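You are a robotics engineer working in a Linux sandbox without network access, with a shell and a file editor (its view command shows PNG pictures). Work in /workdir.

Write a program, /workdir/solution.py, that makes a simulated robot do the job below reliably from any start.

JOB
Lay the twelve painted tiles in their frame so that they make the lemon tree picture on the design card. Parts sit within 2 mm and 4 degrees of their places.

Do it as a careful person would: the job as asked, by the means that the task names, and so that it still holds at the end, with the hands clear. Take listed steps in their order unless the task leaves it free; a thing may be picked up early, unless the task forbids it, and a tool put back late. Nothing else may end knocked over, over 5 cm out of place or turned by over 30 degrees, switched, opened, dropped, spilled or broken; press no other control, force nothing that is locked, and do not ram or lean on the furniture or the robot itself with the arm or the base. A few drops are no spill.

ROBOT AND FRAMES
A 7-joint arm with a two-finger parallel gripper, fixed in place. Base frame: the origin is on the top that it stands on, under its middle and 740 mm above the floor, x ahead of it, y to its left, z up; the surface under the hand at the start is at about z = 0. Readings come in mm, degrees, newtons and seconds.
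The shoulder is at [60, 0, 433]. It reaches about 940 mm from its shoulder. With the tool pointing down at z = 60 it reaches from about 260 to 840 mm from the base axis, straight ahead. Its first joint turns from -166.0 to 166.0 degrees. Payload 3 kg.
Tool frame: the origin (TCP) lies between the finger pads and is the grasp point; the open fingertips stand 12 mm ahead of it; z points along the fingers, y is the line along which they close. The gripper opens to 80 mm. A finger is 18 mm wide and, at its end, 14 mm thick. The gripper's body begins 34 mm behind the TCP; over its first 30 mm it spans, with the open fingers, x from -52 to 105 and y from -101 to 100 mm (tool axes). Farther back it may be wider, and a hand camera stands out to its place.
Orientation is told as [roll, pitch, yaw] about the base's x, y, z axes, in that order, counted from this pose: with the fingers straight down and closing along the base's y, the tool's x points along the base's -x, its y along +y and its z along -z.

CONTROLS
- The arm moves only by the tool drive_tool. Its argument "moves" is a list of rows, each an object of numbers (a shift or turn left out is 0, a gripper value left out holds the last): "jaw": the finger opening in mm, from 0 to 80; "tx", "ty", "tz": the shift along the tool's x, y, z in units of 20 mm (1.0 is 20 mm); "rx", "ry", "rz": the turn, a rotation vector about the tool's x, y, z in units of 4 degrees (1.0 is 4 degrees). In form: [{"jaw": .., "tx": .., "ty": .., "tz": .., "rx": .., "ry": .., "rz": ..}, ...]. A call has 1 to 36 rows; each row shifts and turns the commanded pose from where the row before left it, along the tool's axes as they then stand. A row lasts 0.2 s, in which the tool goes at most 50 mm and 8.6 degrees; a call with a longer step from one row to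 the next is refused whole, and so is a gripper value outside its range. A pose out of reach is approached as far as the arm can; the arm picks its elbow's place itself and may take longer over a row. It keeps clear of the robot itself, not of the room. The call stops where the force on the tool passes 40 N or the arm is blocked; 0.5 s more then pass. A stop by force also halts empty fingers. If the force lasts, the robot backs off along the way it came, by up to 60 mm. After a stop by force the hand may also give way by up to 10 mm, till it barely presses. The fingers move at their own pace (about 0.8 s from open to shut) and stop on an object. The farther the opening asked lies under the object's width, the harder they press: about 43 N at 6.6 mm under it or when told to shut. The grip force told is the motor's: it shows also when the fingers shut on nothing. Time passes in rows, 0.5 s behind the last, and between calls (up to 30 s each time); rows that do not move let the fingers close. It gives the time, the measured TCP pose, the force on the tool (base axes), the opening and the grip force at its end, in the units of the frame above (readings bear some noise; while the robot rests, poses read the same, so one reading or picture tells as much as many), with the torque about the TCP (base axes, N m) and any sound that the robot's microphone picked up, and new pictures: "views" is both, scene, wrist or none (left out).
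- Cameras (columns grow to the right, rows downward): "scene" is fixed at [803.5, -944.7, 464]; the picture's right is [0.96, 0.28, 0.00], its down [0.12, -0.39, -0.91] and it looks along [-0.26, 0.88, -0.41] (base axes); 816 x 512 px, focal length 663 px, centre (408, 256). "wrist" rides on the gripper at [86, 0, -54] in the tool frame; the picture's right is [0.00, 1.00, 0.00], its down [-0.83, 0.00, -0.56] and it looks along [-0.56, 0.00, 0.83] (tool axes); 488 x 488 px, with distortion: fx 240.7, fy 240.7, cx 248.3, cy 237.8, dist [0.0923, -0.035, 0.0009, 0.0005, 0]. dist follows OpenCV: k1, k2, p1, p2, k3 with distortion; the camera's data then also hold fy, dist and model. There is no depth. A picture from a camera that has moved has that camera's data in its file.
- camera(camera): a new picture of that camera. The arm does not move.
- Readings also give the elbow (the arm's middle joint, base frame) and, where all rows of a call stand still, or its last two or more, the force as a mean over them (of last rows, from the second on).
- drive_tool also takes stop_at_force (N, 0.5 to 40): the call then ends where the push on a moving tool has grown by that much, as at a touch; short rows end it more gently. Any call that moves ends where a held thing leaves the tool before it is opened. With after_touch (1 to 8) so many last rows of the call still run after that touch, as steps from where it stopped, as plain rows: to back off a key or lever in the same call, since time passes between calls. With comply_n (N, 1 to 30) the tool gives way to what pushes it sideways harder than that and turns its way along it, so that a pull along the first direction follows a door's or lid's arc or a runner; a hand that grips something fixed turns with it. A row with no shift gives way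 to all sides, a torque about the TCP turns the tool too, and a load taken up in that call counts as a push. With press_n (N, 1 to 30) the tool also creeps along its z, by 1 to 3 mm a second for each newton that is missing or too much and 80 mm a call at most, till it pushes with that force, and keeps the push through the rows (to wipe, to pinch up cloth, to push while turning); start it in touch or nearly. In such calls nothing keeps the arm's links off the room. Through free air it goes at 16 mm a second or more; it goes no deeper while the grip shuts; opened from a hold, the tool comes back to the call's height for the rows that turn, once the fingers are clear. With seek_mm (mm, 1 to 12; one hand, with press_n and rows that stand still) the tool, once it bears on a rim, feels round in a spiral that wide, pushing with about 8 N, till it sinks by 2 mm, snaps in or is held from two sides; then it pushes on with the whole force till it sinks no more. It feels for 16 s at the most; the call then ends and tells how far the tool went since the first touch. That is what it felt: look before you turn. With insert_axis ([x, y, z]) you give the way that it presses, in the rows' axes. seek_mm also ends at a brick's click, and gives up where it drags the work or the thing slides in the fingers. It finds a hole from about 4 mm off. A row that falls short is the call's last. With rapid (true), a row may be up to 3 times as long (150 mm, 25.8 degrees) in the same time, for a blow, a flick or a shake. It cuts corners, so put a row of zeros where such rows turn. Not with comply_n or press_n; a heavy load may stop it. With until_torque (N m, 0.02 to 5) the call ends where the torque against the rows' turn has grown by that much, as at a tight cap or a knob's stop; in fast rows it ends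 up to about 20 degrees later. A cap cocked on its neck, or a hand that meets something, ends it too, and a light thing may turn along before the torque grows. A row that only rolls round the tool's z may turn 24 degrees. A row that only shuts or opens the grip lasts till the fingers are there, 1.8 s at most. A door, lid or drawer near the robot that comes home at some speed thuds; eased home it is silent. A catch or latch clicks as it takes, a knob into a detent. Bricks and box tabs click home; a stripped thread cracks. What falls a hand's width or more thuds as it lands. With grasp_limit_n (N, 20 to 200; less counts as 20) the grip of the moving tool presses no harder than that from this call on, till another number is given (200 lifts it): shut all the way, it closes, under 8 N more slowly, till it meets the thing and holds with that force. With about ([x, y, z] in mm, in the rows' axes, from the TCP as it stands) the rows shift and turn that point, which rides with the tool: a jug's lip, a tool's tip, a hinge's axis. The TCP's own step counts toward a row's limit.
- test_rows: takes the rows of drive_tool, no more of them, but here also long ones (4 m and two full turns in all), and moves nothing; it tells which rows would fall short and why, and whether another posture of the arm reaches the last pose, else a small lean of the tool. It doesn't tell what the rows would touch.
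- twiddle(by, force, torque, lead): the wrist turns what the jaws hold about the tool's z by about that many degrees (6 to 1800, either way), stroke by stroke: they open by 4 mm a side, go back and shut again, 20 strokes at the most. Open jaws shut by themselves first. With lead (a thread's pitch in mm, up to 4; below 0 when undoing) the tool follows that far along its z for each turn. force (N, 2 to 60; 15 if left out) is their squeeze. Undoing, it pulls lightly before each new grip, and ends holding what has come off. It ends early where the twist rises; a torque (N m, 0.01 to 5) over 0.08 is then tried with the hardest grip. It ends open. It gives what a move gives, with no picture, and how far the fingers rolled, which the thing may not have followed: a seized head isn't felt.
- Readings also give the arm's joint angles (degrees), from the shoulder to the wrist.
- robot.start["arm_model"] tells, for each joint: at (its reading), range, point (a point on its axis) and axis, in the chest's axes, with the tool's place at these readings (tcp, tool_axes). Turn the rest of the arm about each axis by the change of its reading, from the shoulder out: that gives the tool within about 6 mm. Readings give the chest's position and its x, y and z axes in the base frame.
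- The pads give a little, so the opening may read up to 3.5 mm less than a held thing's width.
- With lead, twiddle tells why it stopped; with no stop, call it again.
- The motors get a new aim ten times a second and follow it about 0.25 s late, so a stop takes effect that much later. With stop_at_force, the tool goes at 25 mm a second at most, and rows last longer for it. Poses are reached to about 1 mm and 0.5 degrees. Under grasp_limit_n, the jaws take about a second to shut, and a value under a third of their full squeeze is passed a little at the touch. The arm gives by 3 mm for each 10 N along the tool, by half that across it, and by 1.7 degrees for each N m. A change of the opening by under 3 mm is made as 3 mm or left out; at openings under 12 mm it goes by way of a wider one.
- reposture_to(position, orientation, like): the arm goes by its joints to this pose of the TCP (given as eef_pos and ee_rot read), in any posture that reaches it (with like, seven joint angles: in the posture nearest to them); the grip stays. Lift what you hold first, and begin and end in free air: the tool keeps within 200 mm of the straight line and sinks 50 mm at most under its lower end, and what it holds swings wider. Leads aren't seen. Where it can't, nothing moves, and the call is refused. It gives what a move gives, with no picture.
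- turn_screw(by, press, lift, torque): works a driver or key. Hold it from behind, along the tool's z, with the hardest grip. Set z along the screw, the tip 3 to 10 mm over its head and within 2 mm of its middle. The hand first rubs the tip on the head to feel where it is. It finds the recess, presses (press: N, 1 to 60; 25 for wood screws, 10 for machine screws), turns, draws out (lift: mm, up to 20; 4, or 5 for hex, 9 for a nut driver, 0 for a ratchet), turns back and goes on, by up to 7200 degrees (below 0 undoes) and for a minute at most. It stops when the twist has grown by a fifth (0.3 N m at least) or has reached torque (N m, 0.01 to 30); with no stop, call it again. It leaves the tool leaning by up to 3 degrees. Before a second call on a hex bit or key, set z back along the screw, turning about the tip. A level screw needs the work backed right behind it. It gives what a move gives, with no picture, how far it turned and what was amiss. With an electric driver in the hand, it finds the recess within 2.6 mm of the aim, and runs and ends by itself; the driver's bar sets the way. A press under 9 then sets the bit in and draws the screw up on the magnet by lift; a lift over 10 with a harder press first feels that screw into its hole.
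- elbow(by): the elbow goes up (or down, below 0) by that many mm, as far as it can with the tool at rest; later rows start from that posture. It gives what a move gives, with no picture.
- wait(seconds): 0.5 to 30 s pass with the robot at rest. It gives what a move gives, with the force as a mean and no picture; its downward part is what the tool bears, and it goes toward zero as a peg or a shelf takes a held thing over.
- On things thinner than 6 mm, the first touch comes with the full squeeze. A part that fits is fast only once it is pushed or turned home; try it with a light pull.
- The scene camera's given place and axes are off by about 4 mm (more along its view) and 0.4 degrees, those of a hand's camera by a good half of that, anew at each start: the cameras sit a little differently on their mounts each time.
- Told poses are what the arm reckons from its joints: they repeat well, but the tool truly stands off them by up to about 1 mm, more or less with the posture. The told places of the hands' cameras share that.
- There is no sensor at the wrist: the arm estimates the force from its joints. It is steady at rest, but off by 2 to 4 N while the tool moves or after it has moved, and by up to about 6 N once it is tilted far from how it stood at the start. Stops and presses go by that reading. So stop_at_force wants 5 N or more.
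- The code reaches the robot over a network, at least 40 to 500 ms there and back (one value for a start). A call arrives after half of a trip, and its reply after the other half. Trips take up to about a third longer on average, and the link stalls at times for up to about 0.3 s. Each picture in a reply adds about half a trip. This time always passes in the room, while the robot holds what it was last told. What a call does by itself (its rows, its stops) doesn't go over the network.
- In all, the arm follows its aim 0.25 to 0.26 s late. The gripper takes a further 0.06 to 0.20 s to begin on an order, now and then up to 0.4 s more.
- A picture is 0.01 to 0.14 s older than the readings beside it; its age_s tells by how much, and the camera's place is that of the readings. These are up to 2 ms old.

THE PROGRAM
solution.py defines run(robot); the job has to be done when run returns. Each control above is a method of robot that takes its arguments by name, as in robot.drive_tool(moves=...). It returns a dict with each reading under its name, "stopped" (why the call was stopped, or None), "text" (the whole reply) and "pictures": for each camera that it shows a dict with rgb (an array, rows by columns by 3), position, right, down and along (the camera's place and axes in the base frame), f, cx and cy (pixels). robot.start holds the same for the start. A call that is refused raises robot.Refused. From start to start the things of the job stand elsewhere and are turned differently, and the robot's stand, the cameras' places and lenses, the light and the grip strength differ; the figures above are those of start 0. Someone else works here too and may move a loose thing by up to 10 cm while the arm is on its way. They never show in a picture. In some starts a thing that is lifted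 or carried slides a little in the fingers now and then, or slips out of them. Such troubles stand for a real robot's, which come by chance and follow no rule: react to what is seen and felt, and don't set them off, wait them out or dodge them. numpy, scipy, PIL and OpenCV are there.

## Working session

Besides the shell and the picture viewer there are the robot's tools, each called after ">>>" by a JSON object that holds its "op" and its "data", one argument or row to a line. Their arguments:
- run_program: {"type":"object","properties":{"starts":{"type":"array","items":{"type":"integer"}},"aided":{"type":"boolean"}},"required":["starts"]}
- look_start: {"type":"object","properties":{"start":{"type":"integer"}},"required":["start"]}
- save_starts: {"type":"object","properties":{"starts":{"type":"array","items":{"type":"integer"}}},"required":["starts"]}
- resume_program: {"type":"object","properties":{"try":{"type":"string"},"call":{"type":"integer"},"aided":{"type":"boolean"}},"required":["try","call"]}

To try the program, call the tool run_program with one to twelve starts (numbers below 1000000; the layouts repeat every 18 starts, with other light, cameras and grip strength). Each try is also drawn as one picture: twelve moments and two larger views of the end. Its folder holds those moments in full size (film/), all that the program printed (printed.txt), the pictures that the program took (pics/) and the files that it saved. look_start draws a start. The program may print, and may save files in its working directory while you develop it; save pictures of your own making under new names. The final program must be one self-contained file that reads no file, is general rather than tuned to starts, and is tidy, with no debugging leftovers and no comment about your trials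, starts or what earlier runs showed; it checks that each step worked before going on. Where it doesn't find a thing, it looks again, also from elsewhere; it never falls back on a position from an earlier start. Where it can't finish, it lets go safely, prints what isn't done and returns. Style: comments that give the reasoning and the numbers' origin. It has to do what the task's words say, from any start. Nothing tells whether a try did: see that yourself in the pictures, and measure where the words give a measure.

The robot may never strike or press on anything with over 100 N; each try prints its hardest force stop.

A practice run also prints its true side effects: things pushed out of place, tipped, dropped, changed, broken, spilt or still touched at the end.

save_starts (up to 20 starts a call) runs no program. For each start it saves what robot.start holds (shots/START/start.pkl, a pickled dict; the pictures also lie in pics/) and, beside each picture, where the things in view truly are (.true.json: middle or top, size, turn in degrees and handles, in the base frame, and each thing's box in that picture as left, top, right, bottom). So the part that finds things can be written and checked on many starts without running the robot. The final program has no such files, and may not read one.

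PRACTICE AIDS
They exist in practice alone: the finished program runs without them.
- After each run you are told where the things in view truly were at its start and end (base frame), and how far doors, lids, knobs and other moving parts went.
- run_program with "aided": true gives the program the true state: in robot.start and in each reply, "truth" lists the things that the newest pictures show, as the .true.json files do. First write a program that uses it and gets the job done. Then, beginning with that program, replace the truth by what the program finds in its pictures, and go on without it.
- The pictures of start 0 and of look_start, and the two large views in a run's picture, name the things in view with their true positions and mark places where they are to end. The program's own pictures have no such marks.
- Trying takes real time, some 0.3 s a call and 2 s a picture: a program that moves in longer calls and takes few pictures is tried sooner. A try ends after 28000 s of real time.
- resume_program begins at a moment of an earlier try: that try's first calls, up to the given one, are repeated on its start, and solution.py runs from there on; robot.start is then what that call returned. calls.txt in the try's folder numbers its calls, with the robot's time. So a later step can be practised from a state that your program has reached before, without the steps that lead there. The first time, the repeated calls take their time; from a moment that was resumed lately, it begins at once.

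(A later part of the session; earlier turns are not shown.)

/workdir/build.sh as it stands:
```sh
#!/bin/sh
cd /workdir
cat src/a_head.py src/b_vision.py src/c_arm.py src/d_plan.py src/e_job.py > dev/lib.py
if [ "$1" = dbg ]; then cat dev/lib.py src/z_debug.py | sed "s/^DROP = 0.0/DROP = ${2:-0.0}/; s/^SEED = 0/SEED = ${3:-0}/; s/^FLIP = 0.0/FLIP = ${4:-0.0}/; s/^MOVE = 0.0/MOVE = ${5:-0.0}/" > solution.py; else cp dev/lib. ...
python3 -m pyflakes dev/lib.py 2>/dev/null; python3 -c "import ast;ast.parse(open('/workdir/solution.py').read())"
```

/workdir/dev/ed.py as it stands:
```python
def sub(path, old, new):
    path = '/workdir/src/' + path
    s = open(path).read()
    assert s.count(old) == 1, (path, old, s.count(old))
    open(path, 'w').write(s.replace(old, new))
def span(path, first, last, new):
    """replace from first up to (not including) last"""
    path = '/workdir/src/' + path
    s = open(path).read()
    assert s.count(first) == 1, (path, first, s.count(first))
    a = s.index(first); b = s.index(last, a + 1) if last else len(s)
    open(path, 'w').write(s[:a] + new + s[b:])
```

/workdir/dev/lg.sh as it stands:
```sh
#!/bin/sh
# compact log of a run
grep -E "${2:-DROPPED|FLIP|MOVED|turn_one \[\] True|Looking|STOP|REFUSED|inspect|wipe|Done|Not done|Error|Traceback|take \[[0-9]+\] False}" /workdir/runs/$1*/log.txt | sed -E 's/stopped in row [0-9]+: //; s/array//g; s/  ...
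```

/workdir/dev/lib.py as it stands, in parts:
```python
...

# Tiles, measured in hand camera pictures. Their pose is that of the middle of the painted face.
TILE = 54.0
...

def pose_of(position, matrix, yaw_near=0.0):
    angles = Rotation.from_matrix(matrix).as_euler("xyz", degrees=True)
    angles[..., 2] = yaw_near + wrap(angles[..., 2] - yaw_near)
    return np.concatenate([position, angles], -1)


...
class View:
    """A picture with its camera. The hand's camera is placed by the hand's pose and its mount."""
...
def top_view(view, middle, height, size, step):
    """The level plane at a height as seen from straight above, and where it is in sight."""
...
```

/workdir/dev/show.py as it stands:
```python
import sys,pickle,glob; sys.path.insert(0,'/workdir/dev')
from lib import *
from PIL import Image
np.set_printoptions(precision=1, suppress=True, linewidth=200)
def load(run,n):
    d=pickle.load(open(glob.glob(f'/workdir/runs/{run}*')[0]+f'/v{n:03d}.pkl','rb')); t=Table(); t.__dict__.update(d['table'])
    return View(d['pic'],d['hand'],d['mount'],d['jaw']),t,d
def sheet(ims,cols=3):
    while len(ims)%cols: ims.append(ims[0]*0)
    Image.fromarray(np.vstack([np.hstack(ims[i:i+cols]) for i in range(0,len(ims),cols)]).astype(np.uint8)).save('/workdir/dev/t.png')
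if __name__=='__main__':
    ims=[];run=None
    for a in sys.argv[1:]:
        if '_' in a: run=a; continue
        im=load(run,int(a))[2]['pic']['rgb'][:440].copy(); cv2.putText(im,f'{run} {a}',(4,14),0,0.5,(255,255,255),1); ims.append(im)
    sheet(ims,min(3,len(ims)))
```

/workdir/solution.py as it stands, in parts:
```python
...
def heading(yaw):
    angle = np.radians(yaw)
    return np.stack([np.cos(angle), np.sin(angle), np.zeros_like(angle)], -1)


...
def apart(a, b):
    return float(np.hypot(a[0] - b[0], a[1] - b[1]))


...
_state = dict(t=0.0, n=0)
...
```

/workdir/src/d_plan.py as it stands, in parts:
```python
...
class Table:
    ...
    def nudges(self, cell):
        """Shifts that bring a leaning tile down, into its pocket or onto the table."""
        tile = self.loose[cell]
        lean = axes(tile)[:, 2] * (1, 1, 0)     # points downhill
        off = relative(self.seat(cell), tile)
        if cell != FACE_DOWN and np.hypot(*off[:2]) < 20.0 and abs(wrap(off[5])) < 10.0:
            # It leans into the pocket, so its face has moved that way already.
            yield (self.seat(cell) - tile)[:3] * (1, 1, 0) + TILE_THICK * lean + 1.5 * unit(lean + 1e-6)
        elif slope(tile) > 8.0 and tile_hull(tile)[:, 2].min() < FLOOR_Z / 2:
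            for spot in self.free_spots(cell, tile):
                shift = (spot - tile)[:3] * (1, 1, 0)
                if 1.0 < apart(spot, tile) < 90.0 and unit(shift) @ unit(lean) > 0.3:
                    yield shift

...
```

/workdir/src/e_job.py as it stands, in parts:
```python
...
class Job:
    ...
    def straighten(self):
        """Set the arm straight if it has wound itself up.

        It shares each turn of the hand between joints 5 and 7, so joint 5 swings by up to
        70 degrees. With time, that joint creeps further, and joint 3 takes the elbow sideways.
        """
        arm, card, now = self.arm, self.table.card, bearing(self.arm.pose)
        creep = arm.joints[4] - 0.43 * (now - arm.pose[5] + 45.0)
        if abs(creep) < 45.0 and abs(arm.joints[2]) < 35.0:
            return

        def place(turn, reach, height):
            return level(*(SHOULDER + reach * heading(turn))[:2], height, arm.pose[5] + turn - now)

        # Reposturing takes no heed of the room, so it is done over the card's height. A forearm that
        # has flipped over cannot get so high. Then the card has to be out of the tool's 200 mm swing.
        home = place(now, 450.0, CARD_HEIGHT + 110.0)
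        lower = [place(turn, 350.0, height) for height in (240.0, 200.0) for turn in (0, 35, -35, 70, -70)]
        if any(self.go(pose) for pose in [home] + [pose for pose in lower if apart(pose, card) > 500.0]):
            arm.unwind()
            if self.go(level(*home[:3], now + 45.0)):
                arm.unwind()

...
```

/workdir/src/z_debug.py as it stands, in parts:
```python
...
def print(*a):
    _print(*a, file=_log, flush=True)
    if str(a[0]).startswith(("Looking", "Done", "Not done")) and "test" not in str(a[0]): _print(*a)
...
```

```bash
cd /workdir; cp -r src src_bak4; for s in 23 24 26 27; do echo == $s; dev/lg.sh 028_start$s | grep -v "turn_one \[\] False\|test drop" | cut -c1-150; done
```

```text
== 23
 DROPPED 6 [-100.8 -70.4 0. 0. 0. 152.4]
 [77s] inspect [6] None (0, {6: ([-125.8, -67.3, 7.9, 12.8, -3. , 149.7])})
 STOP the force on the tool passed its limit at 40 N (the read [ 463.9 -115.1 31.9 0.1 -0.1 131.5] [-1.1, 2.4, 1.4]
 DROPPED 6 [24.2 0.9 6.7 -0. 0. -3.4]
 [189s] inspect [6] None (2, {6: ([-2. , -0.4, 3.1, 0.6, 6.5, 1.7])})
 [207s] wipe [] None (([ 2.8, -3.4, 0. ]), ([ 553.8, -131.3, 85.9, -0.3, 0.2, -14.4]), [-0.2, 1.1, 0.0])
 [213s] inspect [6] None (3, {})
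 STOP the held thing left the tool; the commanded pose is now t [495.1 -62.7 56.2 0.1 -0.1 131.2] [-0.5, 1.0, 0.8]
Looking again: a move was stopped.
 [360s] inspect [5] None (7, {5: ([-36.7, -1.3, 12.8, 1.1, -0.1, -1.3])})
 [473s] wipe [] None (([111.1, 29.8, 0. ]), ([385.4, 19.7, 74.7, -0.9, 15. , 1. ]), [1.3, 1.1, -0.8])
 [513s] wipe [] None (([-12.5, 21.7, 0. ]), ([ 783.5, -182.4, 67.2, -0.4, 0.1, 74.3]), [-0.4, 0.9, -1.2])
 STOP the held thing left the tool; the commanded pose is now [ 622.3 -118.9 65.3 0. -0.1 -48.8] [0.6, 0.7, -0.1]
Looking again: a move was stopped.
 [538s] inspect [2] None (10, {2: ([55. , -6.9, 13.5, -1.2, -0.2, 4.1])})
 DROPPED 2 [ 142.9 -104.9 0. 0. 0. 174.8]
 [590s] inspect [2] None (10, {})
 STOP the held thing left the tool; the commanded pose is now [ 604.1 -110. 65.3 0.1 0.1 1.9] [-0.3, 0.5, 0.3]
Looking again: a move was stopped.
 [632s] inspect [2] None (10, {2: ([ 40.7, -22.2, 13.4, -1.6, -1.1, -50.9])})
 DROPPED 2 [21.1 49.2 6.7 -0. 0. -0.6]
 [699s] inspect [2] None (10, {2: ([-6.7, -6.8, 13.2, -1.9, -0.5, 1.1])})
 [721s] wipe [] None (([12. , 1.2, 0. ]), ([602.4, -78.2, 93.5, -0.2, 0. , -8.2]), [-0.5, 0.2, -1.1])
 [728s] inspect [2] None (10, {2: ([-3.9, 1.7, 5.3, -0.9, 7.1, -2. ])})
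 [741s] wipe [] None (([ 3.6, -6.1, 0. ]), ([596.9, -96.3, 85.7, -0.1, -0.1, -9.2]), [-0.6, 0.7, -1.6])
 [748s] inspect [2] None (11, {})
 [764s] wipe [] None (([-40. , 69.3, 0. ]), ([ 742.6, -289.6, 70.1, 0.4, -15.4, -27.2]), [-0.3, 0.3, -0.9])
Done: all twelve tiles lie in the frame as on the card.
== 24
Looking again: tile 1 is not where it was.
 DROPPED 9 [-73.2 113.4 -0. 0. 0. -8.9]
 [214s] inspect [9] None (3, {9: ([-44.6, 186.8, -0.6, -24.6, -1.8, -6.3])})
 [232s] wipe [] None (([25., 0., -0.]), ([649.8, -95.9, 78.7, 0. , 0. , -9.5]), [0.3, -0.4, 0.4])
 [235s] inspect [9] None (3, {})
 DROPPED 4 [ -60.1 -120.5 0. 0. 0. -178.3]
 [350s] inspect [4] None (6, {})
 DROPPED 4 [-114.3 -115.8 0. 0. 0. 59.4]
 [393s] inspect [4] None (6, {})
 STOP the held thing left the tool; the commanded pose is now [390.9 -96.5 65.7 -0.2 0.1 -87.9] [-1.0, -0.8, 1.3]
Looking again: a move was stopped.
 [462s] inspect [3] None (7, {3: ([ -36.8, -128.2, 13.1, -0.1, 0.2, 52.7])})
 DROPPED 5 [-136.8 -96.7 0. 0. 0. 277.8]
 [556s] inspect [5] None (8, {5: ([-126.2, -100.3, 7. , 29.9, 6.3, -93.9])})
Looking again: the fingers met something beside tile 6.
 [582s] inspect [5] None (8, {5: ([-127.8, -92.9, -2.1, 25.6, 1.7, -93.5])})
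 [648s] wipe [] None (([ 12.9, -48.3, 0. ]), ([ 288.9, -229.2, 72.1, 0. , 0. , -40. ]), [0.4, -1.2, -0.7])
 DROPPED 6 [26.5 -5.6 6.7 0. 0. -1.6]
 [677s] inspect [6] None (9, {6: ([ 1.4, -5.8, 7.4, -14.8, 1.2, 2.3])})
 STOP the force on the tool passed its limit at 40 N (the readi [ 462.4 -105.5 40.7 0.3 0.1 -14.2] [-1.2, -0.9, -0.3]
 [707s] wipe [] None (([ 8.7, -6.1, 0. ]), ([ 461.8, -105.4, 91.3, 0.3, 0.1, -14.2]), [-0.7, -0.4, 0.2])
 [714s] inspect [6] None (9, {6: ([-0.4, -2.9, 3.6, -7. , -0.1, 0.1])})
 [727s] wipe [] None (([ 4.4, -4. , 0. ]), ([ 460.3, -105.9, 87.8, 0. , -0.2, -14.7]), [-0.5, 0.2, -0.2])
 [733s] inspect [6] None (10, {})
 [749s] wipe [] None (([48.3, 12.9, 0. ]), ([326.2, 160.6, 75.2, 0.5, 14.9, 30.9]), [-0.4, -0.4, 0.3])
 STOP the force on the tool passed its limit at 40 N (the read [ 366.8 -103.5 38. 0.3 0. -39.1] [0.3, -1.4, 0.5]
 REFUSED [373.3 81.2 29.4 -9.3 33.9 -5.7]
 [795s] wipe [] None (([173.2, 100. , 0. ]), ([369.8, 91.7, 79.4, -30.9, 17.7, -52.5]), [-1.1, 0.5, 0.9])
 DROPPED 1 [134.3 -19.6 0. 0. -0. 56.7]
 [823s] inspect [1] None (11, {1: ([185.8, -82.2, -0.1, 22.4, 7.3, 72.2])})
 [843s] wipe [] None (([-21.7, -12.5, -0. ]), ([ 317.6, -194.4, 82.5, 0.2, 0.1, -33.1]), [0.6, 0.1, 0.7])
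 [849s] inspect [1] None (11, {1: ([194.8, -84.8, -3.4, 19.9, 4.2, 72. ])})
 [873s] wipe [] None (([-25., 0., -0.]), ([ 304.3, -183.4, 80. , 0. , -0.2, -34.1]), [-1.1, 0.8, -0.5])
 [880s] inspect [1] None (11, {1: ([196.4, -85.9, -4.7, 25. , -1. , 69.6])})
 [892s] wipe [] None (([-25., 0., -0.]), ([ 303.5, -183.3, 79.6, 0.2, 0. , -34.4]), [-1.7, -0.6, -0.3])
 [895s] inspect [1] None (11, {})
Done: all twelve tiles lie in the frame as on the card.
== 26
 DROPPED 9 [-29.4 -58.5 6.7 0. 0. -0.4]
 [122s] inspect [9] None (1, {})
 STOP the force on the tool passed its limit at 40 N (the read [401.1 348.4 32.5 0. 0.1 -12.5] [-0.1, -0.4, -1.1]
 DROPPED 10 [-42. -85.1 -0. -0. -0. 182.2]
 [176s] inspect [10] None (2, {10: ([ -72.7, -58.9, 2.1, -40.3, 0.5, -180. ])})
Looking again: the fingers did not come down on tile 11.
 [210s] inspect [10] None (2, {})
 DROPPED 0 [-148.2 90.6 0. 0. 0. 37.2]
 [235s] inspect [0] None (2, {0: ([-74. , 39.3, 3.1, -10.7, -14.4, 39.9])})
 STOP the force on the tool passed its limit at 40 N (the readi [209.7 410.1 35.9 0.1 -0.3 69.7] [0.7, 0.6, -1.2]
 [251s] wipe [] None (([-35.4, -35.4, -0. ]), ([209.9, 410.1, 86.1, 0.1, -0.3, 69.7]), [0.2, 0.8, -2.0])
 [257s] inspect [0] None (2, {0: ([-81.1, 34.9, -1.1, -0.1, -25.3, 42. ])})
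 [269s] wipe [] None (([-35.4, -35.4, -0. ]), ([175.6, 380.9, 71.2, 0.1, -0.2, 70.4]), [1.2, 1.0, -2.0])
 [271s] inspect [0] None (2, {})
 REFUSED [337.2 354.5 375. 0. 0. 167.9]
 REFUSED [410. 0. 240. 0. 0. 115.9]
 REFUSED [ 346.7 -200.8 240. 0. 0. 80.9]
 REFUSED [ 179.7 -328.9 240. 0. 0. 45.9]
 DROPPED 5 [59.3 21.5 -0. 0. 0. 6.8]
 [387s] inspect [5] None (5, {5: ([104.6, 9.5, 9.8, -1.1, 9.6, -0.1])})
 [457s] wipe [] None (([-12.9, -48.3, 0. ]), ([184.6, 349.3, 70.9, 0. , -0.4, 70.9]), [-0.3, 0.5, -1.0])
 [499s] wipe [] None (([-57.5, 99.6, 0. ]), ([ 95.9, 366.2, 74.1, 2.1, -14.7, 253.2]), [0.2, 0.1, -0.1])
 [560s] wipe [] None (([193.2, -51.8, 0. ]), ([393.4, 42.3, 78.2, -17.5, 30.8, -13.8]), [1.2, 0.0, -0.9])
 [606s] wipe [] None (([149.7, -40.1, 0. ]), ([365.9, 111.9, 75.9, 7.5, -13. , 179.6]), [0.3, 0.1, -1.0])
 DROPPED 10 [ 37.9 -65.8 6.7 0. 0. 3.2]
 [630s] inspect [10] None (9, {10: ([ 9. , -6. , 8.9, -2.4, 1. , 3.8])})
 STOP the force on the tool passed its limit at 40 N (the readi [374.6 241.6 44.6 -0.4 0.2 37. ] [-0.5, -0.1, 1.9]
 [654s] wipe [] None (([-6.8, 10. , 0. ]), ([374.3, 241.1, 94.8, -0.3, 0.2, 37. ]), [-0.2, -0.8, -0.4])
 [660s] inspect [10] None (9, {10: ([11.4, -8.1, 8.3, -2.2, 0.4, 5.7])})
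 [672s] wipe [] None (([-8.9, 12.3, 0. ]), ([369.4, 247.8, 92.3, -0.1, -0.1, 36.5]), [0.0, 0.6, -0.7])
 [678s] inspect [10] None (9, {10: ([ 4.1, -1.2, 8. , -6.5, -5.8, 5.7])})
 [683s] take [10] False (64.0, ([ 1.1, -11.2, 4.1, 5.9, -6.4, 89.3]))
 [686s] take [10] False (64.0, ([ 1.3, -1.5, 5.8, 6.4, -7.2, 89.2]))
 [746s] wipe [] None (([ 0., 80., 0.]), ([ 53. , 357.9, 72.4, 0.1, 0.1, 271.6]), [-1.0, 0.9, 0.0])
 [787s] wipe [] None (([17.7, 17.7, 0. ]), ([-49.6, 292.1, 75.7, -0.8, -24.9, 292.2]), [-0.1, 2.1, -0.8])
Done: all twelve tiles lie in the frame as on the card.
== 27
 DROPPED 11 [-138.9 -91.6 0. 0. 0. -103.5]
 [96s] inspect [11] None (1, {11: ([-241. , -45. , -0.7, 28.5, 0.1, -89.9])})
 STOP the force on the tool passed its limit at 40 N (the read [ 238. -455.3 32.5 -0.1 0.1 4.5] [1.0, -1.3, -1.4]
 DROPPED 5 [-26.3 6.4 6.7 -0. 0. -3.8]
 [194s] inspect [5] None (2, {5: ([-0.5, 4.8, 2.9, 6.9, -0.3, -0.9])})
 [221s] wipe [] None (([-7.2, -1.6, 0. ]), ([ 270.7, -338. , 87.6, -0.2, -0.1, -57.1]), [1.8, 0.7, -1.7])
 [227s] inspect [5] None (3, {})
 DROPPED 8 [-84.5 -54.2 6.7 0. 0. 3.5]
 [254s] inspect [8] None (3, {8: ([ 7.5, 0.4, 3.6, -0.4, -7.7, 1.6])})
 [273s] wipe [] None (([-1.9, 9.3, 0. ]), ([ 219.6, -267.3, 87.2, 0. , -0.3, -59.4]), [2.1, 0.1, -1.0])
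 [279s] inspect [8] None (4, {})
 DROPPED 0 [ 129.7 -73.7 -0. 0. 0. -110.2]
 [316s] inspect [0] None (4, {})
 [339s] inspect [-1] None (4, {})
 DROPPED 2 [ 42.7 16.9 0. 0. 0. 271.1]
 [375s] inspect [2] None (4, {2: ([ 14.9, -42.6, 5.6, -0.4, 0.3, -89.1])})
 [386s] inspect [-1] None (4, {2: ([ 14.7, -41.8, 5.9, -0.4, 0.3, -88.9])})
 [516s] wipe [] None (([-12.5, 21.7, 0. ]), ([ 192.6, -532.7, 70.2, -0.1, -0.1, -75.2]), [1.4, -1.7, -2.1])
 [566s] turn_one [] True 
 [612s] wipe [] None (([155., 0., 0.]), ([ 337. , -164.6, 75.9, -6.1, 24.3, -51.5]), [1.4, -1.1, -4.5])
 [658s] wipe [] None (([ -29.8, -111.1, 0. ]), ([ 60.7, -318.5, 73.5, -0.9, -15.3, 94.8]), [2.1, -0.3, -4.5])
 [705s] wipe [] None (([200., 0., 0.]), ([384.5, -89.1, 75.6, -8.5, 34.1, -33.6]), [1.7, -2.0, -5.7])
 DROPPED 1 [-25.2 61.9 6.7 -0. 0. -3.7]
 [731s] inspect [1] None (10, {1: ([-3. , 0.2, 3. , -0.6, 7.2, 0.8])})
 [750s] wipe [] None (([ 0.3, -7.2, 0. ]), ([ 344.7, -347. , 86. , 0.1, -0.2, -50. ]), [2.0, -0.2, -3.4])
 [756s] inspect [1] None (11, {})
 [775s] wipe [] None (([-69.3, 40. , 0. ]), ([ 381.6, -667.4, 70. , -15.2, 0.4, 29.4]), [-0.2, -1.9, -1.0])
 DROPPED 10 [ 35.3 -51.6 6.7 0. 0. 1.4]
 [800s] inspect [10] None (11, {10: ([ 3.6, 0.1, 5.3, 1.1, -16.7, -0.4])})
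 [818s] wipe [] None (([-2.6, 7.7, 0. ]), ([ 227.9, -382.4, 90.4, -0.1, -0.3, -66.5]), [1.6, -0.9, -2.7])
 [824s] inspect [10] None (11, {10: ([ 4.5, -1.5, 9.2, 0.8, -9. , 1.2])})
 [837s] wipe [] None (([0.5, 8. , 0. ]), ([ 233.9, -382. , 90.3, 0. , -0.1, -65.9]), [0.6, 0.0, -3.8])
 [843s] inspect [10] None (11, {10: ([ 2.5, -0.6, 3.9, 0.1, -6.9, -0.4])})
 STOP the force on the tool passed its limit at 44 N (the readi [ 233.4 -382.3 37.6 0.1 -0.2 -65.8] [-0.2, 0.1, 0.9]
 [856s] wipe [] None (([0.1, 5.6, 0. ]), ([ 233.4, -382.3, 88. , 0.1, -0.2, -65.8]), [0.4, -1.4, -3.8])
 [863s] inspect [10] None (12, {})
Done: all twelve tiles lie in the frame as on the card.
```

```bash
cd /workdir; grep -n -B16 -A12 -m1 REFUSED runs/028_start26/log.txt | cut -c1-200; grep -h " q \[" runs/02[78]*/log.txt | python3 -c "
import sys,re,numpy as np
q=np.array([[int(x) for x in re.search(r'q \[(.*)\]',l).group(1).split()] for l in sys.stdin]); print(len(q)); print(np.percentile(q,[0,1,5,50,95,99,100],axis=0).round())"; python3 - <<'EOF'
import pickle
s=pickle.load(open('/workdir/shots/0/start.pkl','rb'))
m=s['arm_model']; print(type(m)); print([j['range'] for j in (m['joints'] if isinstance(m,dict) else m)])
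EOF
```

```text
120-  [279s] feel [] False ('take', 'off', array([-0.6,  0.3,  0.1,  0.1, -0.3, -0.4]), 'held', None)
121-  [282s] take [6] True (53.5, array([ 0. ,  0. ,  3.3,  0. ,  0. , 90. ]))
122-    [287s] look 35 at [399.9 339.5  61.1  -0.1  -0.2  77.3] q [ 32  38   8 134 -30  10 -10]
123-  [287s] find_frame [] True [361.1 297.1  18.3   0.    0.2 -12.3]
124-  [292s] feel [] True ('put_in', 'off', array([0.1, 0.9, 4.6, 0. , 0. , 0.1]), 'held', array([  0.8,  -0.4,  -3.4,   0. ,   0. , 270. ]))
125-    [296s] look 36 at [388.1 290.6  74.9   0.    0.   77.8] q [ 29  33   6 142 -32   7 -12]
126-  [296s] locate [6] [389.1 291.5  24.8   0.3  -0.5 -12. ] ('SEAT', array([-0.4,  0.4, -0.1,  0.3, -0.6,  0.3]))
127-    [300s] look 37 at [672.5 202.5  61.5  -0.2   0.1  65.1] q [  5  53  13  99 -21  31 -34]
128-  [300s] locate [8] [675.  204.1  14.2   0.2   0.  244.6] 
129-  [304s] feel [] False ('take', 'off', array([-0.1,  0.2, -0.2, -0.2,  0.1,  0. ]), 'held', None)
130-  [307s] take [8] True (53.5, array([  0. ,   0. ,   3.3,   0. ,   0. , 180. ]))
131-    [312s] look 38 at [215.1 270.4  61.3  -0.2  -0.1 167.5] q [  47   34   -2  146 -110   -2  -13]
132-  [312s] find_frame [] True [360.4 297.8  18.2   0.1  -0.2 -12.4]
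133-  [318s] feel [] True ('put_in', 'off', array([ 0.1,  0.3,  6.4,  0. ,  0. , -0.2]), 'held', array([  0.4,  -0.5,  -3.3,   0. ,   0. , 179.9]))
134-    [322s] look 39 at [263.1 259.7  77.2   0.1   0.  167.9] q [  68   36  -28  143 -104  -17  -18]
135-  [322s] locate [8] [262.6 259.6  25.2   0.5  -0.1 -12.7] ('SEAT', array([-0.2, -0.3,  0.7,  0.4,  0.1, -0.3]))
136:    REFUSED [337.2 354.5 375.    0.    0.  167.9]
137-    REFUSED [410.    0.  240.    0.    0.  115.9]
138-    REFUSED [ 346.7 -200.8  240.     0.     0.    80.9]
139-    REFUSED [ 179.7 -328.9  240.     0.     0.    45.9]
140-  [331s] unwind [] None [   4.   -2.   -4.  165.   -2.   16. -114.]
141-  [336s] unwind [] None [ 53. -13.  -2. 142.   0.  51. -45.]
142-    [342s] look 40 at [701.5 393.7  61.2  -0.1  -0.1 -44.3] q [ 43  72 -18  62  22  50  67]
143-  [342s] locate [4] [703.9 393.3  13.7  -0.3  -0.6 225.8] 
144-  [346s] feel [] False ('take', 'off', array([-1.1,  0.1, -0.8, -0.1, -0.1, -0.1]), 'held', None)
145-  [349s] take [4] True (53.5, array([ 0. ,  0. ,  3.3,  0. ,  0. , 90. ]))
146-    [354s] look 41 at [285.6 365.1  61.2   0.   -0.1  77.5] q [ 56  34   1 144 -10   2 -11]
147-  [354s] find_frame [] True [360.9 297.8  17.4   0.1   0.1 -12.4]
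148-  [360s] feel [] True ('put_in', 'off', array([ 0.8, -0.4,  7.2,  0. , -0.1,  0.1]), 'held', array([  1.4,  -0.6,  -2.8,   0. ,   0. , 269.8]))
726
[[-126.  -53.  -58.   56. -110.  -20. -203.]
 [ -88.  -31.  -48.   60.  -67.  -16. -171.]
 [ -73.  -20.  -26.   82.  -50.  -11. -148.]
 [  -6.   31.   -1.  143.    0.   14.  -38.]
 [  60.   58.   24.  167.   42.   51.   53.]
 [  85.   72.   38.  169.   54.   76.   82.]
 [ 117.   76.   68.  171.  102.   99.   94.]]
<class 'dict'>Traceback (most recent call last):
  File "<stdin>", line 3, in <module>
KeyError: 'joints'
```

```bash
cd /workdir/dev; cat > e1.py <<'EOF'
from ed import *
sub('e_job.py', '''        lower = [place(turn, 350.0, height) for height in (240.0, 200.0) for turn in (0, 35, -35, 70, -70)]
''', '''        lower = [place(turn, reach, height) for reach, height in ((350, 240), (300, 240), (300, 200), (270, 200))
                 for turn in sorted((0, 35, -35, 70, -70), key=lambda turn: abs(turn - now))]
''')
sub('d_plan.py', 'if 1.0 < apart(spot, tile) < 90.0', 'if 30.0 < apart(spot, tile) < 120.0')
EOF
python3 e1.py; cd ..; ./build.sh dbg; cat >> solution.py <<'EOF'

_fc = find_card
_blind = dict(n=0)
def find_card(view):
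    if view.hand is None and _state["job"].table.faces is None: return None
    return _fc(view)
_wc = Job.watch_card
def _wc2(self):
    rng = _state["rng"]; true = self.table.card.copy()
    if self.card_in_scene is not None and rng.random() < 0.4:
        d = np.r_[rng.uniform(25, 100) * heading(rng.uniform(0, 360)), 0, 0, rng.uniform(-15, 15)]
        self.card_in_scene = self.card_in_scene + d; self.table.card = self.table.card + d
        _wc(self); print("  MOVED card by", d, "left", self.table.card - true)
        self.table.card = true
    else:
        _wc(self)
        if apart(true, self.table.card) > 0: print("  MOVED card spuriously", self.table.card - true)
Job.watch_card = _wc2
EOF
```

```text
(no output)
```

>>> {"op": "run_program", "data": {
  "starts": [28,29,30,31]
}}

```text
start 28: the program ran to its end; ended at 569 s after 290 calls; force stops 0; side effects: none; picture: runs/029_start28/film.png
truly, at the start (base frame, mm): tile frame middle [537.0, -155.0, 10.0], turned -45.0 degrees; painted tile middle [829.0, -225.0, 6.0], turned 42.0 degrees; painted tile middle [265.0, 6.0, 6.0], turned -21.0 degrees; painted tile middle [733.0, -468.0, 6.0], turned 51.0 degrees; painted tile middle [374.0, -243.0, 6.0], turned 128.0 degrees; painted tile middle [722.0, -248.0, 6.0], turned -162.0 degrees; painted tile middle [433.0, -365.0, 6.0], turned 155.0 degrees; painted tile middle [316.0, -80.0, 6.0], turned -153.0 degrees; painted tile middle [320.0, 124.0, 6.0], turned 49.0 degrees; painted tile middle [666.0, -405.0, 7.0], turned 147.0 degrees; painted tile middle [474.0, 69.0, 7.0], turned 18.0 degrees; painted tile middle [763.0, -341.0, 7.0], turned -100.0 degrees; painted tile middle [398.0, -13.0, 7.0], turned -59.0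 degrees
truly, at the end (base frame, mm): tile frame middle [537.0, -155.0, 10.0], turned -45.0 degrees; painted tile middle [517.0, -53.0, 18.0], turned -45.0 degrees; painted tile middle [558.0, -93.0, 18.0], turned -45.0 degrees; painted tile middle [599.0, -135.0, 18.0], turned -45.0 degrees; painted tile middle [640.0, -175.0, 18.0], turned -45.0 degrees; painted tile middle [476.0, -94.0, 18.0], turned -45.0 degrees; painted tile middle [517.0, -135.0, 18.0], turned -45.0 degrees; painted tile middle [558.0, -176.0, 18.0], turned -45.0 degrees; painted tile middle [599.0, -217.0, 18.0], turned -45.0 degrees; painted tile middle [435.0, -135.0, 19.0], turned -45.0 degrees; painted tile middle [476.0, -176.0, 19.0], turned -45.0 degrees; painted tile middle [517.0, -217.0, 19.0], turned -45.0 degrees; painted tile middle [558.0, -259.0, 19.0], turned -45.0 degrees; design card middle [696.0, 83.0, 133.0], turned -48.0 degrees
Looking again: tile 12 is not in the fingers as it should be.
Done: all twelve tiles lie in the frame as on the card.

start 29: the program ran to its end; ended at 1264 s after 761 calls; force stops 35, the hardest at 73 N; side effects: none; picture: runs/029_start29/film.png
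truly, at the start (base frame, mm): tile frame middle [220.0, -440.0, 10.0], turned -90.0 degrees; painted tile middle [284.0, -639.0, 6.0], turned -12.0 degrees; painted tile middle [102.0, -243.0, 6.0], turned -73.0 degrees; painted tile middle [338.0, -737.0, 6.0], turned -19.0 degrees; painted tile middle [195.0, -225.0, 6.0], turned 19.0 degrees; painted tile middle [63.0, -619.0, 6.0], turned 67.0 degrees; painted tile middle [253.0, -783.0, 6.0], turned -170.0 degrees; painted tile middle [15.0, -340.0, 6.0], turned -61.0 degrees; painted tile middle [424.0, -162.0, 6.0], turned -120.0 degrees; painted tile middle [170.0, -667.0, 7.0], turned 164.0 degrees; painted tile middle [250.0, -2.0, 7.0], turned 86.0 degrees; painted tile middle [88.0, -760.0, 7.0], turned -138.0 degrees; painted tile middle [369.0, -336.0, 7.0], turned 6.0 degrees; design card middle [511.0, -458.0, 133.0], turned -90.0 degrees
truly, at the end (base frame, mm): tile frame middle [220.0, -440.0, 10.0], turned -90.0 degrees; painted tile middle [284.0, -639.0, 6.0], turned -12.0 degrees; painted tile middle [102.0, -243.0, 6.0], turned -73.0 degrees; painted tile middle [338.0, -737.0, 6.0], turned -19.0 degrees; painted tile middle [195.0, -225.0, 6.0], turned 19.0 degrees; painted tile middle [63.0, -619.0, 6.0], turned 67.0 degrees; painted tile middle [253.0, -783.0, 6.0], turned -170.0 degrees; painted tile middle [15.0, -340.0, 6.0], turned -61.0 degrees; painted tile middle [424.0, -162.0, 6.0], turned -120.0 degrees; painted tile middle [170.0, -667.0, 7.0], turned 164.0 degrees; painted tile middle [250.0, -2.0, 7.0], turned 86.0 degrees; painted tile middle [88.0, -760.0, 7.0], turned -138.0 degrees; painted tile middle [369.0, -336.0, 7.0], turned 6.0 degrees
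Looking again: a move was stopped.
Looking again: a move was stopped.
Looking again: a move was stopped.
Looking again: a move was stopped.
Looking again: a move was stopped.
Looking again: a move was stopped.
Looking again: a move was stopped.
Looking again: a move was stopped.
Looking again: a move was stopped.
Looking again: a move was stopped.
Looking again: a move was stopped.
Looking again: a move was stopped.
Looking again: a move was stopped.
Looking again: a move was stopped.
Looking again: a move was stopped.
Looking again: a move was stopped.
Looking again: a move was stopped.
Looking again: a move was stopped.
Looking again: a move was stopped.
Looking again: a move was stopped.
Looking again: a move was stopped.
Looking again: a move was stopped.
Looking again: a move was stopped.
Looking again: a move was stopped.
Looking again: a move was stopped.
Looking again: a move was stopped.
Looking again: a move was stopped.
Looking again: a move was stopped.
Looking again: a move was stopped.
Looking again: a move was stopped.
Looking again: a move was stopped.
Looking again: a move was stopped.
Looking again: a move was stopped.
Looking again: a move was stopped.
Looking again: a move was stopped.
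Looking again: a move was stopped.
Looking again: a move was stopped.
Looking again: a move was stopped.
Looking again: a move was stopped.
Looking again: a move was stopped.
Not done: tiles [1, 2, 3, 4, 5, 6, 7, 8, 9, 10, 11, 12] (counted row by row) are not in their places.

start 30: the program ran to its end; ended at 499 s after 281 calls; force stops 2, the hardest at 40 N; side effects: none; picture: runs/029_start30/film.png
truly, at the start (base frame, mm): tile frame middle [473.0, -1.0, 10.0], turned 45.0 degrees; painted tile middle [470.0, 225.0, 6.0], turned -42.0 degrees; painted tile middle [280.0, -255.0, 6.0], turned 55.0 degrees; painted tile middle [583.0, 364.0, 6.0], turned 174.0 degrees; painted tile middle [576.0, -218.0, 6.0], turned -21.0 degrees; painted tile middle [681.0, 73.0, 6.0], turned -134.0 degrees; painted tile middle [724.0, 171.0, 6.0], turned -57.0 degrees; painted tile middle [271.0, -100.0, 6.0], turned -152.0 degrees; painted tile middle [209.0, -197.0, 6.0], turned -174.0 degrees; painted tile middle [766.0, 326.0, 7.0], turned 51.0 degrees; painted tile middle [261.0, 28.0, 7.0], turned -29.0 degrees; painted tile middle [605.0, 167.0, 7.0], turned -41.0 degrees; painted tile middle [368.0, -226.0, 7.0], turned 62.0 degrees
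truly, at the end (base frame, mm): tile frame middle [474.0, -1.0, 10.0], turned 45.0 degrees; painted tile middle [576.0, 19.0, 18.0], turned -135.0 degrees; painted tile middle [535.0, -22.0, 18.0], turned -135.0 degrees; painted tile middle [494.0, -63.0, 18.0], turned -135.0 degrees; painted tile middle [453.0, -104.0, 18.0], turned -135.0 degrees; painted tile middle [536.0, 60.0, 18.0], turned -135.0 degrees; painted tile middle [494.0, 19.0, 18.0], turned -135.0 degrees; painted tile middle [454.0, -22.0, 18.0], turned -135.0 degrees; painted tile middle [412.0, -63.0, 18.0], turned -135.0 degrees; painted tile middle [494.0, 101.0, 19.0], turned -135.0 degrees; painted tile middle [453.0, 60.0, 19.0], turned -134.0 degrees; painted tile middle [412.0, 20.0, 19.0], turned -135.0 degrees; painted tile middle [371.0, -22.0, 19.0], turned -135.0 degrees; design card middle [269.0, 276.0, 133.0], turned 45.0 degrees
Looking again: the fingers did not come down on tile 7.
Done: all twelve tiles lie in the frame as on the card.

start 31: the program ran to its end; ended at 602 s after 289 calls; force stops 1, the hardest at 40 N; side effects: none; picture: runs/029_start31/film.png
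truly, at the start (base frame, mm): tile frame middle [435.0, 220.0, 10.0], turned 69.0 degrees; painted tile middle [822.0, 213.0, 6.0], turned -13.0 degrees; painted tile middle [57.0, 268.0, 6.0], turned 176.0 degrees; painted tile middle [774.0, 355.0, 6.0], turned -45.0 degrees; painted tile middle [232.0, 309.0, 6.0], turned 134.0 degrees; painted tile middle [635.0, 108.0, 6.0], turned -140.0 degrees; painted tile middle [735.0, 90.0, 6.0], turned 52.0 degrees; painted tile middle [206.0, 107.0, 6.0], turned -178.0 degrees; painted tile middle [191.0, 564.0, 6.0], turned 145.0 degrees; painted tile middle [675.0, 244.0, 7.0], turned -32.0 degrees; painted tile middle [224.0, 471.0, 7.0], turned 170.0 degrees; painted tile middle [630.0, 369.0, 7.0], turned -180.0 degrees; painted tile middle [136.0, 311.0, 7.0], turned 96.0 degrees; design card middle [526.0, 580.0, 133.0], turned -4.0 degrees
truly, at the end (base frame, mm): tile frame middle [435.0, 220.0, 10.0], turned 69.0 degrees; painted tile middle [350.0, 160.0, 18.0], turned 69.0 degrees; painted tile middle [371.0, 214.0, 18.0], turned 69.0 degrees; painted tile middle [392.0, 268.0, 18.0], turned 68.0 degrees; painted tile middle [413.0, 323.0, 18.0], turned 69.0 degrees; painted tile middle [404.0, 139.0, 18.0], turned 69.0 degrees; painted tile middle [424.0, 193.0, 18.0], turned 69.0 degrees; painted tile middle [446.0, 247.0, 18.0], turned 69.0 degrees; painted tile middle [467.0, 301.0, 18.0], turned 69.0 degrees; painted tile middle [457.0, 118.0, 19.0], turned 69.0 degrees; painted tile middle [479.0, 172.0, 19.0], turned 68.0 degrees; painted tile middle [500.0, 226.0, 19.0], turned 69.0 degrees; painted tile middle [520.0, 280.0, 19.0], turned 68.0 degrees
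Looking again: tile 9 is not where it was.
Done: all twelve tiles lie in the frame as on the card.
```

```bash
cd /workdir; head -30 runs/029_start29/log.txt | cut -c1-220; for s in 28 30 31; do echo == $s; grep -m6 "look\|read_card" runs/029_start$s/log.txt | cut -c1-150; grep MOVED runs/029_start$s/log.txt; done
```

```text
    [6s] look 1 at [480.1   0.1 375.5   0.    0.    0. ] q [-25 -20  25 147  10  52  -8]
    [13s] look 2 at [480.   -0.3 375.1   0.1   0.1  89.8] q [-13 -18  13 147   5  51 -94]
    [19s] look 3 at [480.3  -0.1 375.1   0.    0.2 179.9] q [   1  -18   -1  147    0   51 -180]
    [30s] look 4 at [480.2   0.2 374.2   0.1   0.1 -89.7] q [-39 -23  39 146  18  53  76]
    STOP stopped in row 10: the arm was blocked; the commanded pose is now the measu [422.6 122.6 373.9  -0.1   0.  -36.1] [0.2, -1.2, 2.0]
Looking again: a move was stopped.
    [38s] look 5 at [480.   -0.2 375.2   0.2   0.   -0.3] q [-21 -19  21 147   9  52  -7]
    [44s] look 6 at [480.   -0.2 375.3   0.1   0.2  90. ] q [ -7 -18   7 147   2  51 -92]
    [50s] look 7 at [479.8  -0.1 375.6   0.2   0.1 180. ] q [   4  -18   -4  147   -2   51 -178]
    [62s] look 8 at [479.7   0.3 375.2  -0.1  -0.1 -89.8] q [-36 -22  35 146  16  53  78]
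    STOP stopped in row 11: the arm was blocked (forearm on something outside); the  [417.9 128.7 374.2  -0.2   0.1 -32.7] [-0.1, 0.2, -0.2]
Looking again: a move was stopped.
    [70s] look 9 at [480.    0.4 374.8   0.2   0.1  -0.4] q [-17 -19  17 147   7  52  -5]
    [76s] look 10 at [479.6   0.7 375.1   0.    0.2  89.9] q [ -3 -18   3 147   1  51 -91]
    [82s] look 11 at [480.1  -0.  375.3   0.    0.3 180. ] q [   8  -18   -8  147   -3   51 -178]
    [94s] look 12 at [480.1  -0.3 374.8  -0.4   0.1 -89.9] q [-31 -20  31 146  13  53  80]
    STOP stopped in row 11: the arm was blocked (forearm on something outside); the  [416.3 134.3 374.5   0.    0.1 -30.4] [1.1, -0.6, -0.8]
Looking again: a move was stopped.
    [101s] look 13 at [479.4   0.8 374.8  -0.2  -0.1   0.1] q [-13 -18  13 147   5  51  -4]
    [107s] look 14 at [479.9   0.9 374.4  -0.1   0.1  89.8] q [  0 -18   0 147   0  51 -90]
    [113s] look 15 at [479.7   0.8 374.8  -0.1   0.  179.9] q [  11  -18  -11  147   -4   51 -176]
    [125s] look 16 at [479.7  -0.1 375.   -0.4   0.2 -89.9] q [-26 -20  26 146  11  52  82]
    STOP stopped in row 11: the arm was blocked (forearm on something outside); the  [414.4 138.4 375.4  -0.1   0.  -28.7] [-0.9, -0.8, 0.7]
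Looking again: a move was stopped.
    [132s] look 17 at [479.4  -0.  374.8   0.   -0.1  -0.3] q [ -9 -18   9 147   4  51  -2]
    [139s] look 18 at [479.3   0.1 374.8   0.1   0.1  89.9] q [  4 -18  -4 147  -2  51 -89]
    [145s] look 19 at [479.6  -0.3 375.1   0.    0.1 179.7] q [  17  -19  -17  147   -7   51 -174]
    [156s] look 20 at [480.1  -0.1 375.5   0.    0.1 -90. ] q [-21 -19  20 147   8  52  83]
    STOP stopped in row 11: the arm was blocked; the commanded pose is now the measu [411.6 143.2 375.1   0.1  -0.4 -27.2] [-0.2, -0.2, 1.0]
Looking again: a move was stopped.
== 28
    [6s] look 1 at [479.5  -0.3 375.6   0.   -0.1   0. ] q [-29 -20  28 147  12  52  -9]
    [11s] look 2 at [683.4  -2.1 348.   -0.1   0.1  45.1] q [-29  20  31 107 -13  56 -37]
  [11s] read_card [] None [703.9  17.5 126.5  60.    0.  -46.9]
    [18s] look 3 at [ 483.6 -188.5  297.9    0.    -0.3   29.7] q [-45  -2  21 143   2  39 -55]
    [34s] look 4 at [ 348.2 -314.9  297.9    0.2   -0.1   -0.1] q [-55  -8   8 150   2  38 -49]
    [44s] look 5 at [331.8 -34.  385.4   0.1  -0.1 119.6] q [ -10  -51    2  168    2   63 -128]
  MOVED card by [-66.2 -49.4   0.    0.    0.    4.5] left [-66.2 -49.4   0.    0.    0.    4.5]
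  MOVED card spuriously [66.  48.9  0.   0.   0.  -4.5]
  MOVED card by [-35.3   2.1   0.    0.    0.    3.1] left [-35.3   2.1   0.    0.    0.    3.1]
  MOVED card by [-76.8 -37.2   0.    0.    0.    9.9] left [-76.8 -37.2   0.    0.    0.    9.9]
  MOVED card spuriously [112.6  35.5   0.    0.    0.  -13.1]
  MOVED card by [ 31.4 -75.    0.    0.    0.   12.4] left [ 0.1  0.1  0.   0.   0.  -0. ]
  MOVED card by [72.4 10.5  0.   0.   0.  -6.7] left [-0.  -0.1  0.   0.   0.   0. ]
  MOVED card by [20.9 58.8  0.   0.   0.  12.2] left [20.9 58.8  0.   0.   0.  12.2]
  MOVED card by [ 37.5 -20.5   0.    0.    0.   10.4] left [ 37.5 -20.5   0.    0.    0.   10.4]
  MOVED card by [ 29.2 -55.2   0.    0.    0.    3.5] left [ 29.2 -55.2   0.    0.    0.    3.5]
  MOVED card by [72.  34.2  0.   0.   0.  -1.7] left [-115.6   60.3    0.     0.     0.   -26.9]
  MOVED card by [ -2.5 -74.2   0.    0.    0.  -13.2] left [ 1.4  2.6  0.   0.   0.  -0.5]
  MOVED card by [-39.9  71.5   0.    0.    0.    7.4] left [-39.9  71.5   0.    0.    0.    7.4]
== 30
    [6s] look 1 at [479.8   0.  374.6   0.1   0.   -0.1] q [-11 -18  11 147   4  51  -3]
    [11s] look 2 at [479.7   0.3 374.7   0.1   0.1  90.1] q [  2 -18  -2 147  -1  51 -89]
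    [15s] look 3 at [312.2 235.6 352.1   0.    0.  135. ] q [  29  -31   15  161   10   50 -100]
  [15s] read_card [] None [292.7 257.6 126.5  60.    0.   45.2]
    [22s] look 4 at [523.3  10.7 298.6   0.    0.2 179.7] q [  18   -2  -17  144   -1   39 -178]
    [44s] look 5 at [665.8 214.8 298.1   0.2  -0.1  44.8] q [ 12  25   9 105  -4  51 -22]
  MOVED card by [ 9.4 98.6  0.   0.   0.   2.3] left [ 9.4 98.6  0.   0.   0.   2.3]
  MOVED card spuriously [ -54.8 -109.3    0.     0.     0.    19.4]
  MOVED card by [  2.8  78.5   0.    0.    0.  -13.1] left [ 45.3  10.6   0.    0.    0.  -21.7]
  MOVED card by [10.  69.3  0.   0.   0.  -7.4] left [10.  69.3  0.   0.   0.  -7.4]
  MOVED card by [41.6 12.6  0.   0.   0.   4.7] left [41.6 12.6  0.   0.   0.   4.7]
  MOVED card by [-37.7 -90.3   0.    0.    0.    2.1] left [-37.7 -90.3   0.    0.    0.    2.1]
  MOVED card by [-10.3  52.6   0.    0.    0.   -9.7] left [-13.9   8.4   0.    0.    0.    0.6]
  MOVED card by [ -3.6 -67.    0.    0.    0.    2.1] left [ -3.6 -67.    0.    0.    0.    2.1]
  MOVED card by [-10.   91.2   0.    0.    0.   12.2] left [ 3.5 67.   0.   0.   0.  -2.1]
  MOVED card by [29.  35.7  0.   0.   0.   1.7] left [29.  35.7  0.   0.   0.   1.7]
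== 31
    [9s] look 1 at [479.9  -0.4 374.    0.    0.    0. ] q [ 34 -21 -34 146 -15  52  12]
    [15s] look 2 at [480.1  -0.3 375.8   0.    0.1  90.1] q [ 50 -27 -49 146 -25  56 -71]
    [21s] look 3 at [525.3 527.5 346.8  -0.1  -0.1  89.9] q [ 71  35 -29  85  18  64 -51]
  [21s] read_card [] None [524.2 554.6 126.5  60.    0.   -3.9]
    [29s] look 4 at [476.6 215.4 298.2  -0.2  -0.1 164.7] q [  58   -2  -31  142   -1   39 -137]
    [47s] look 5 at [750.2 140.8 298.5   0.1   0.2 104.9] q [  40   41  -37   87   27   61 -108]
  MOVED card by [ 76.6 -35.7   0.    0.    0.  -10.4] left [ 0. -0.  0.  0.  0.  0.]
  MOVED card by [ 11.7 -70.2   0.    0.    0.    3.4] left [ 0. -0.  0.  0.  0. -0.]
  MOVED card by [-77.1 -19.3   0.    0.    0.    2.2] left [-0. -0.  0.  0.  0.  0.]
  MOVED card by [55.5 28.6  0.   0.   0.   5.9] left [ 0. -0.  0.  0.  0.  0.]
  MOVED card by [48.7 17.   0.   0.   0.   7.5] left [-0.  0.  0.  0.  0. -0.]
  MOVED card by [-9.7 47.4  0.   0.   0.  -9.5] left [ 0. -0.  0.  0.  0.  0.]
  MOVED card by [74.8 44.2  0.   0.   0.  -9.9] left [74.8 44.2  0.   0.   0.  -9.9]
  MOVED card spuriously [-74.8 -44.2   0.    0.    0.    9.9]
```

View /workdir/runs/029_start29/film.png

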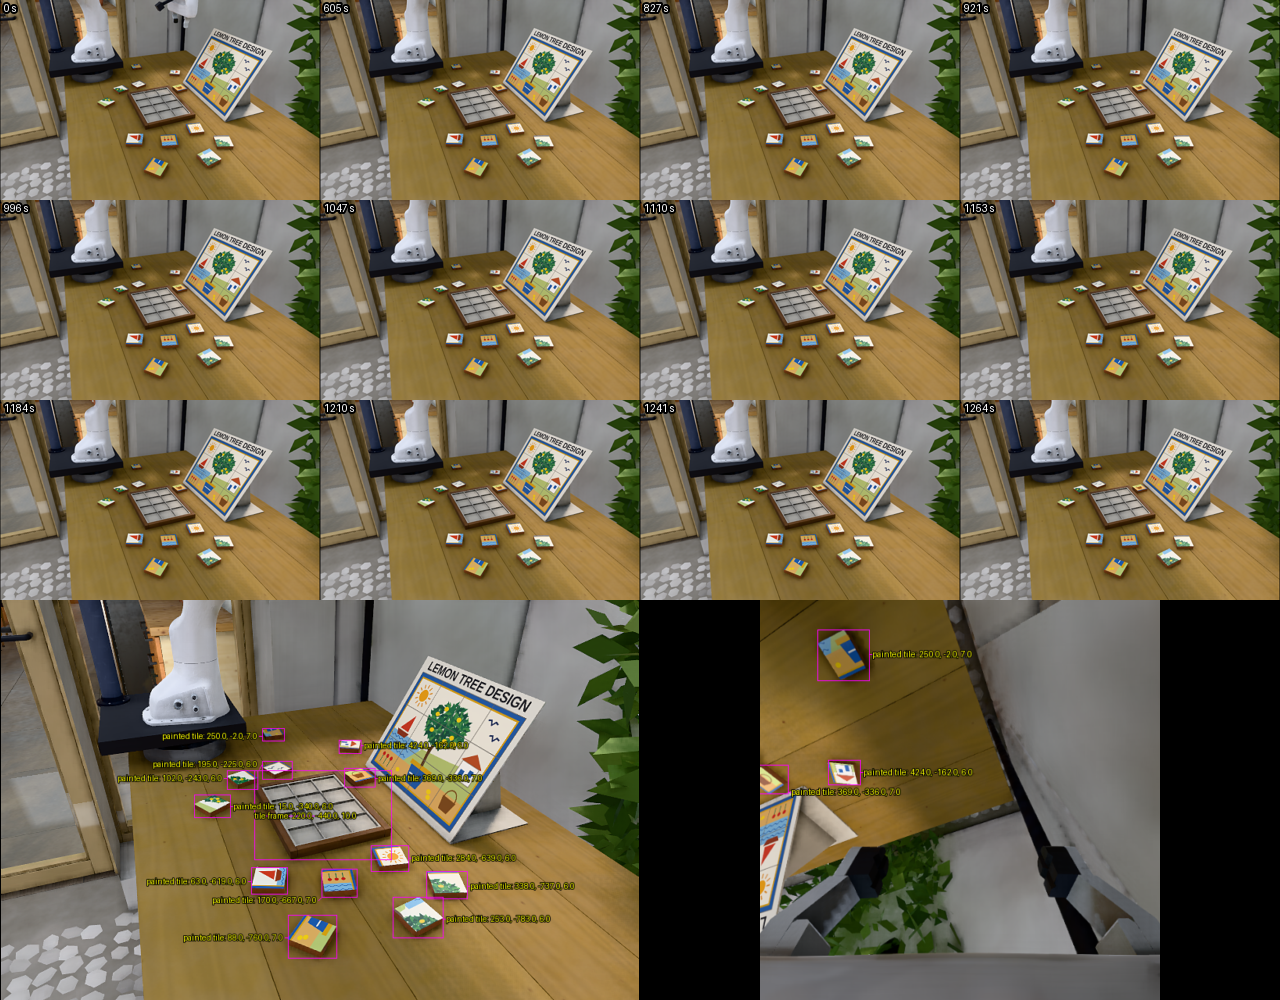

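```bash
cd /workdir/dev; ls ../shots | tr '\n' ' '; cat > t_k.py <<'EOF'
from show import *
import json
ims=[]
for s in range(18):
    st=pickle.load(open(f'/workdir/shots/{s}/start.pkl','rb'))
    v=View(st['pictures']['scene'])
    step=8.0
    im,seen=top_view(v,(350,0),0.0,2400,step); im=(im*seen[...,None]).astype(np.uint8).copy()
    def px(p): return (int((p[0]-350)/step+150), int(150-p[1]/step))
    cv2.circle(im,px((0,0)),15,(255,0,0),1); cv2.circle(im,px((60,0)),int(840/step),(255,255,255),1)
    cv2.drawMarker(im,px(st['eef_pos']),(0,255,255),0,10)
    cv2.putText(im,str(s),(4,14),0,0.5,(255,255,255),1)
    ims.append(im)
    print(s,st['eef_pos'],np.round(st['pictures']['scene']['position']))
sheet(ims,6)
EOF
python3 t_k.py
```

```text
0 1 10 11 12 13 14 15 16 17 2 3 4 5 6 7 8 9 0 [542.4, 102.2, 321.5] [ 804. -945.  464.]
1 [228.8, -501.0, 297.2] [1156. -765.  397.]
2 [472.1, -112.0, 300.4] [1194. -306.  490.]
3 [451.6, 209.5, 342.3] [  479. -1112.   358.]
4 [444.8, 18.9, 328.2] [ 400. 1154.  405.]
5 [304.9, -377.2, 257.0] [  639. -1093.   345.]
6 [480.5, 67.5, 295.7] [  568. -1122.   497.]
7 [304.0, -396.1, 248.1] [  320. -1213.   416.]
8 [477.1, -86.9, 276.6] [1168.  -93.  481.]
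9 [351.2, -300.4, 280.0] [ -282. -1153.   415.]
10 [377.2, -262.8, 286.9] [  926. -1021.   360.]
11 [308.0, -433.3, 284.4] [   25. -1277.   327.]
12 [442.1, 49.3, 319.0] [ 180. -806.  378.]
13 [421.7, 266.5, 346.7] [1190. -269.  515.]
14 [451.2, 331.1, 329.5] [1306. 1141.  632.]
15 [319.3, -297.8, 241.9] [  641. -1016.   562.]
16 [390.3, -288.0, 330.4] [ 984. -873.  562.]
17 [422.1, -347.6, 337.4] [ 970. -893.  375.]
```

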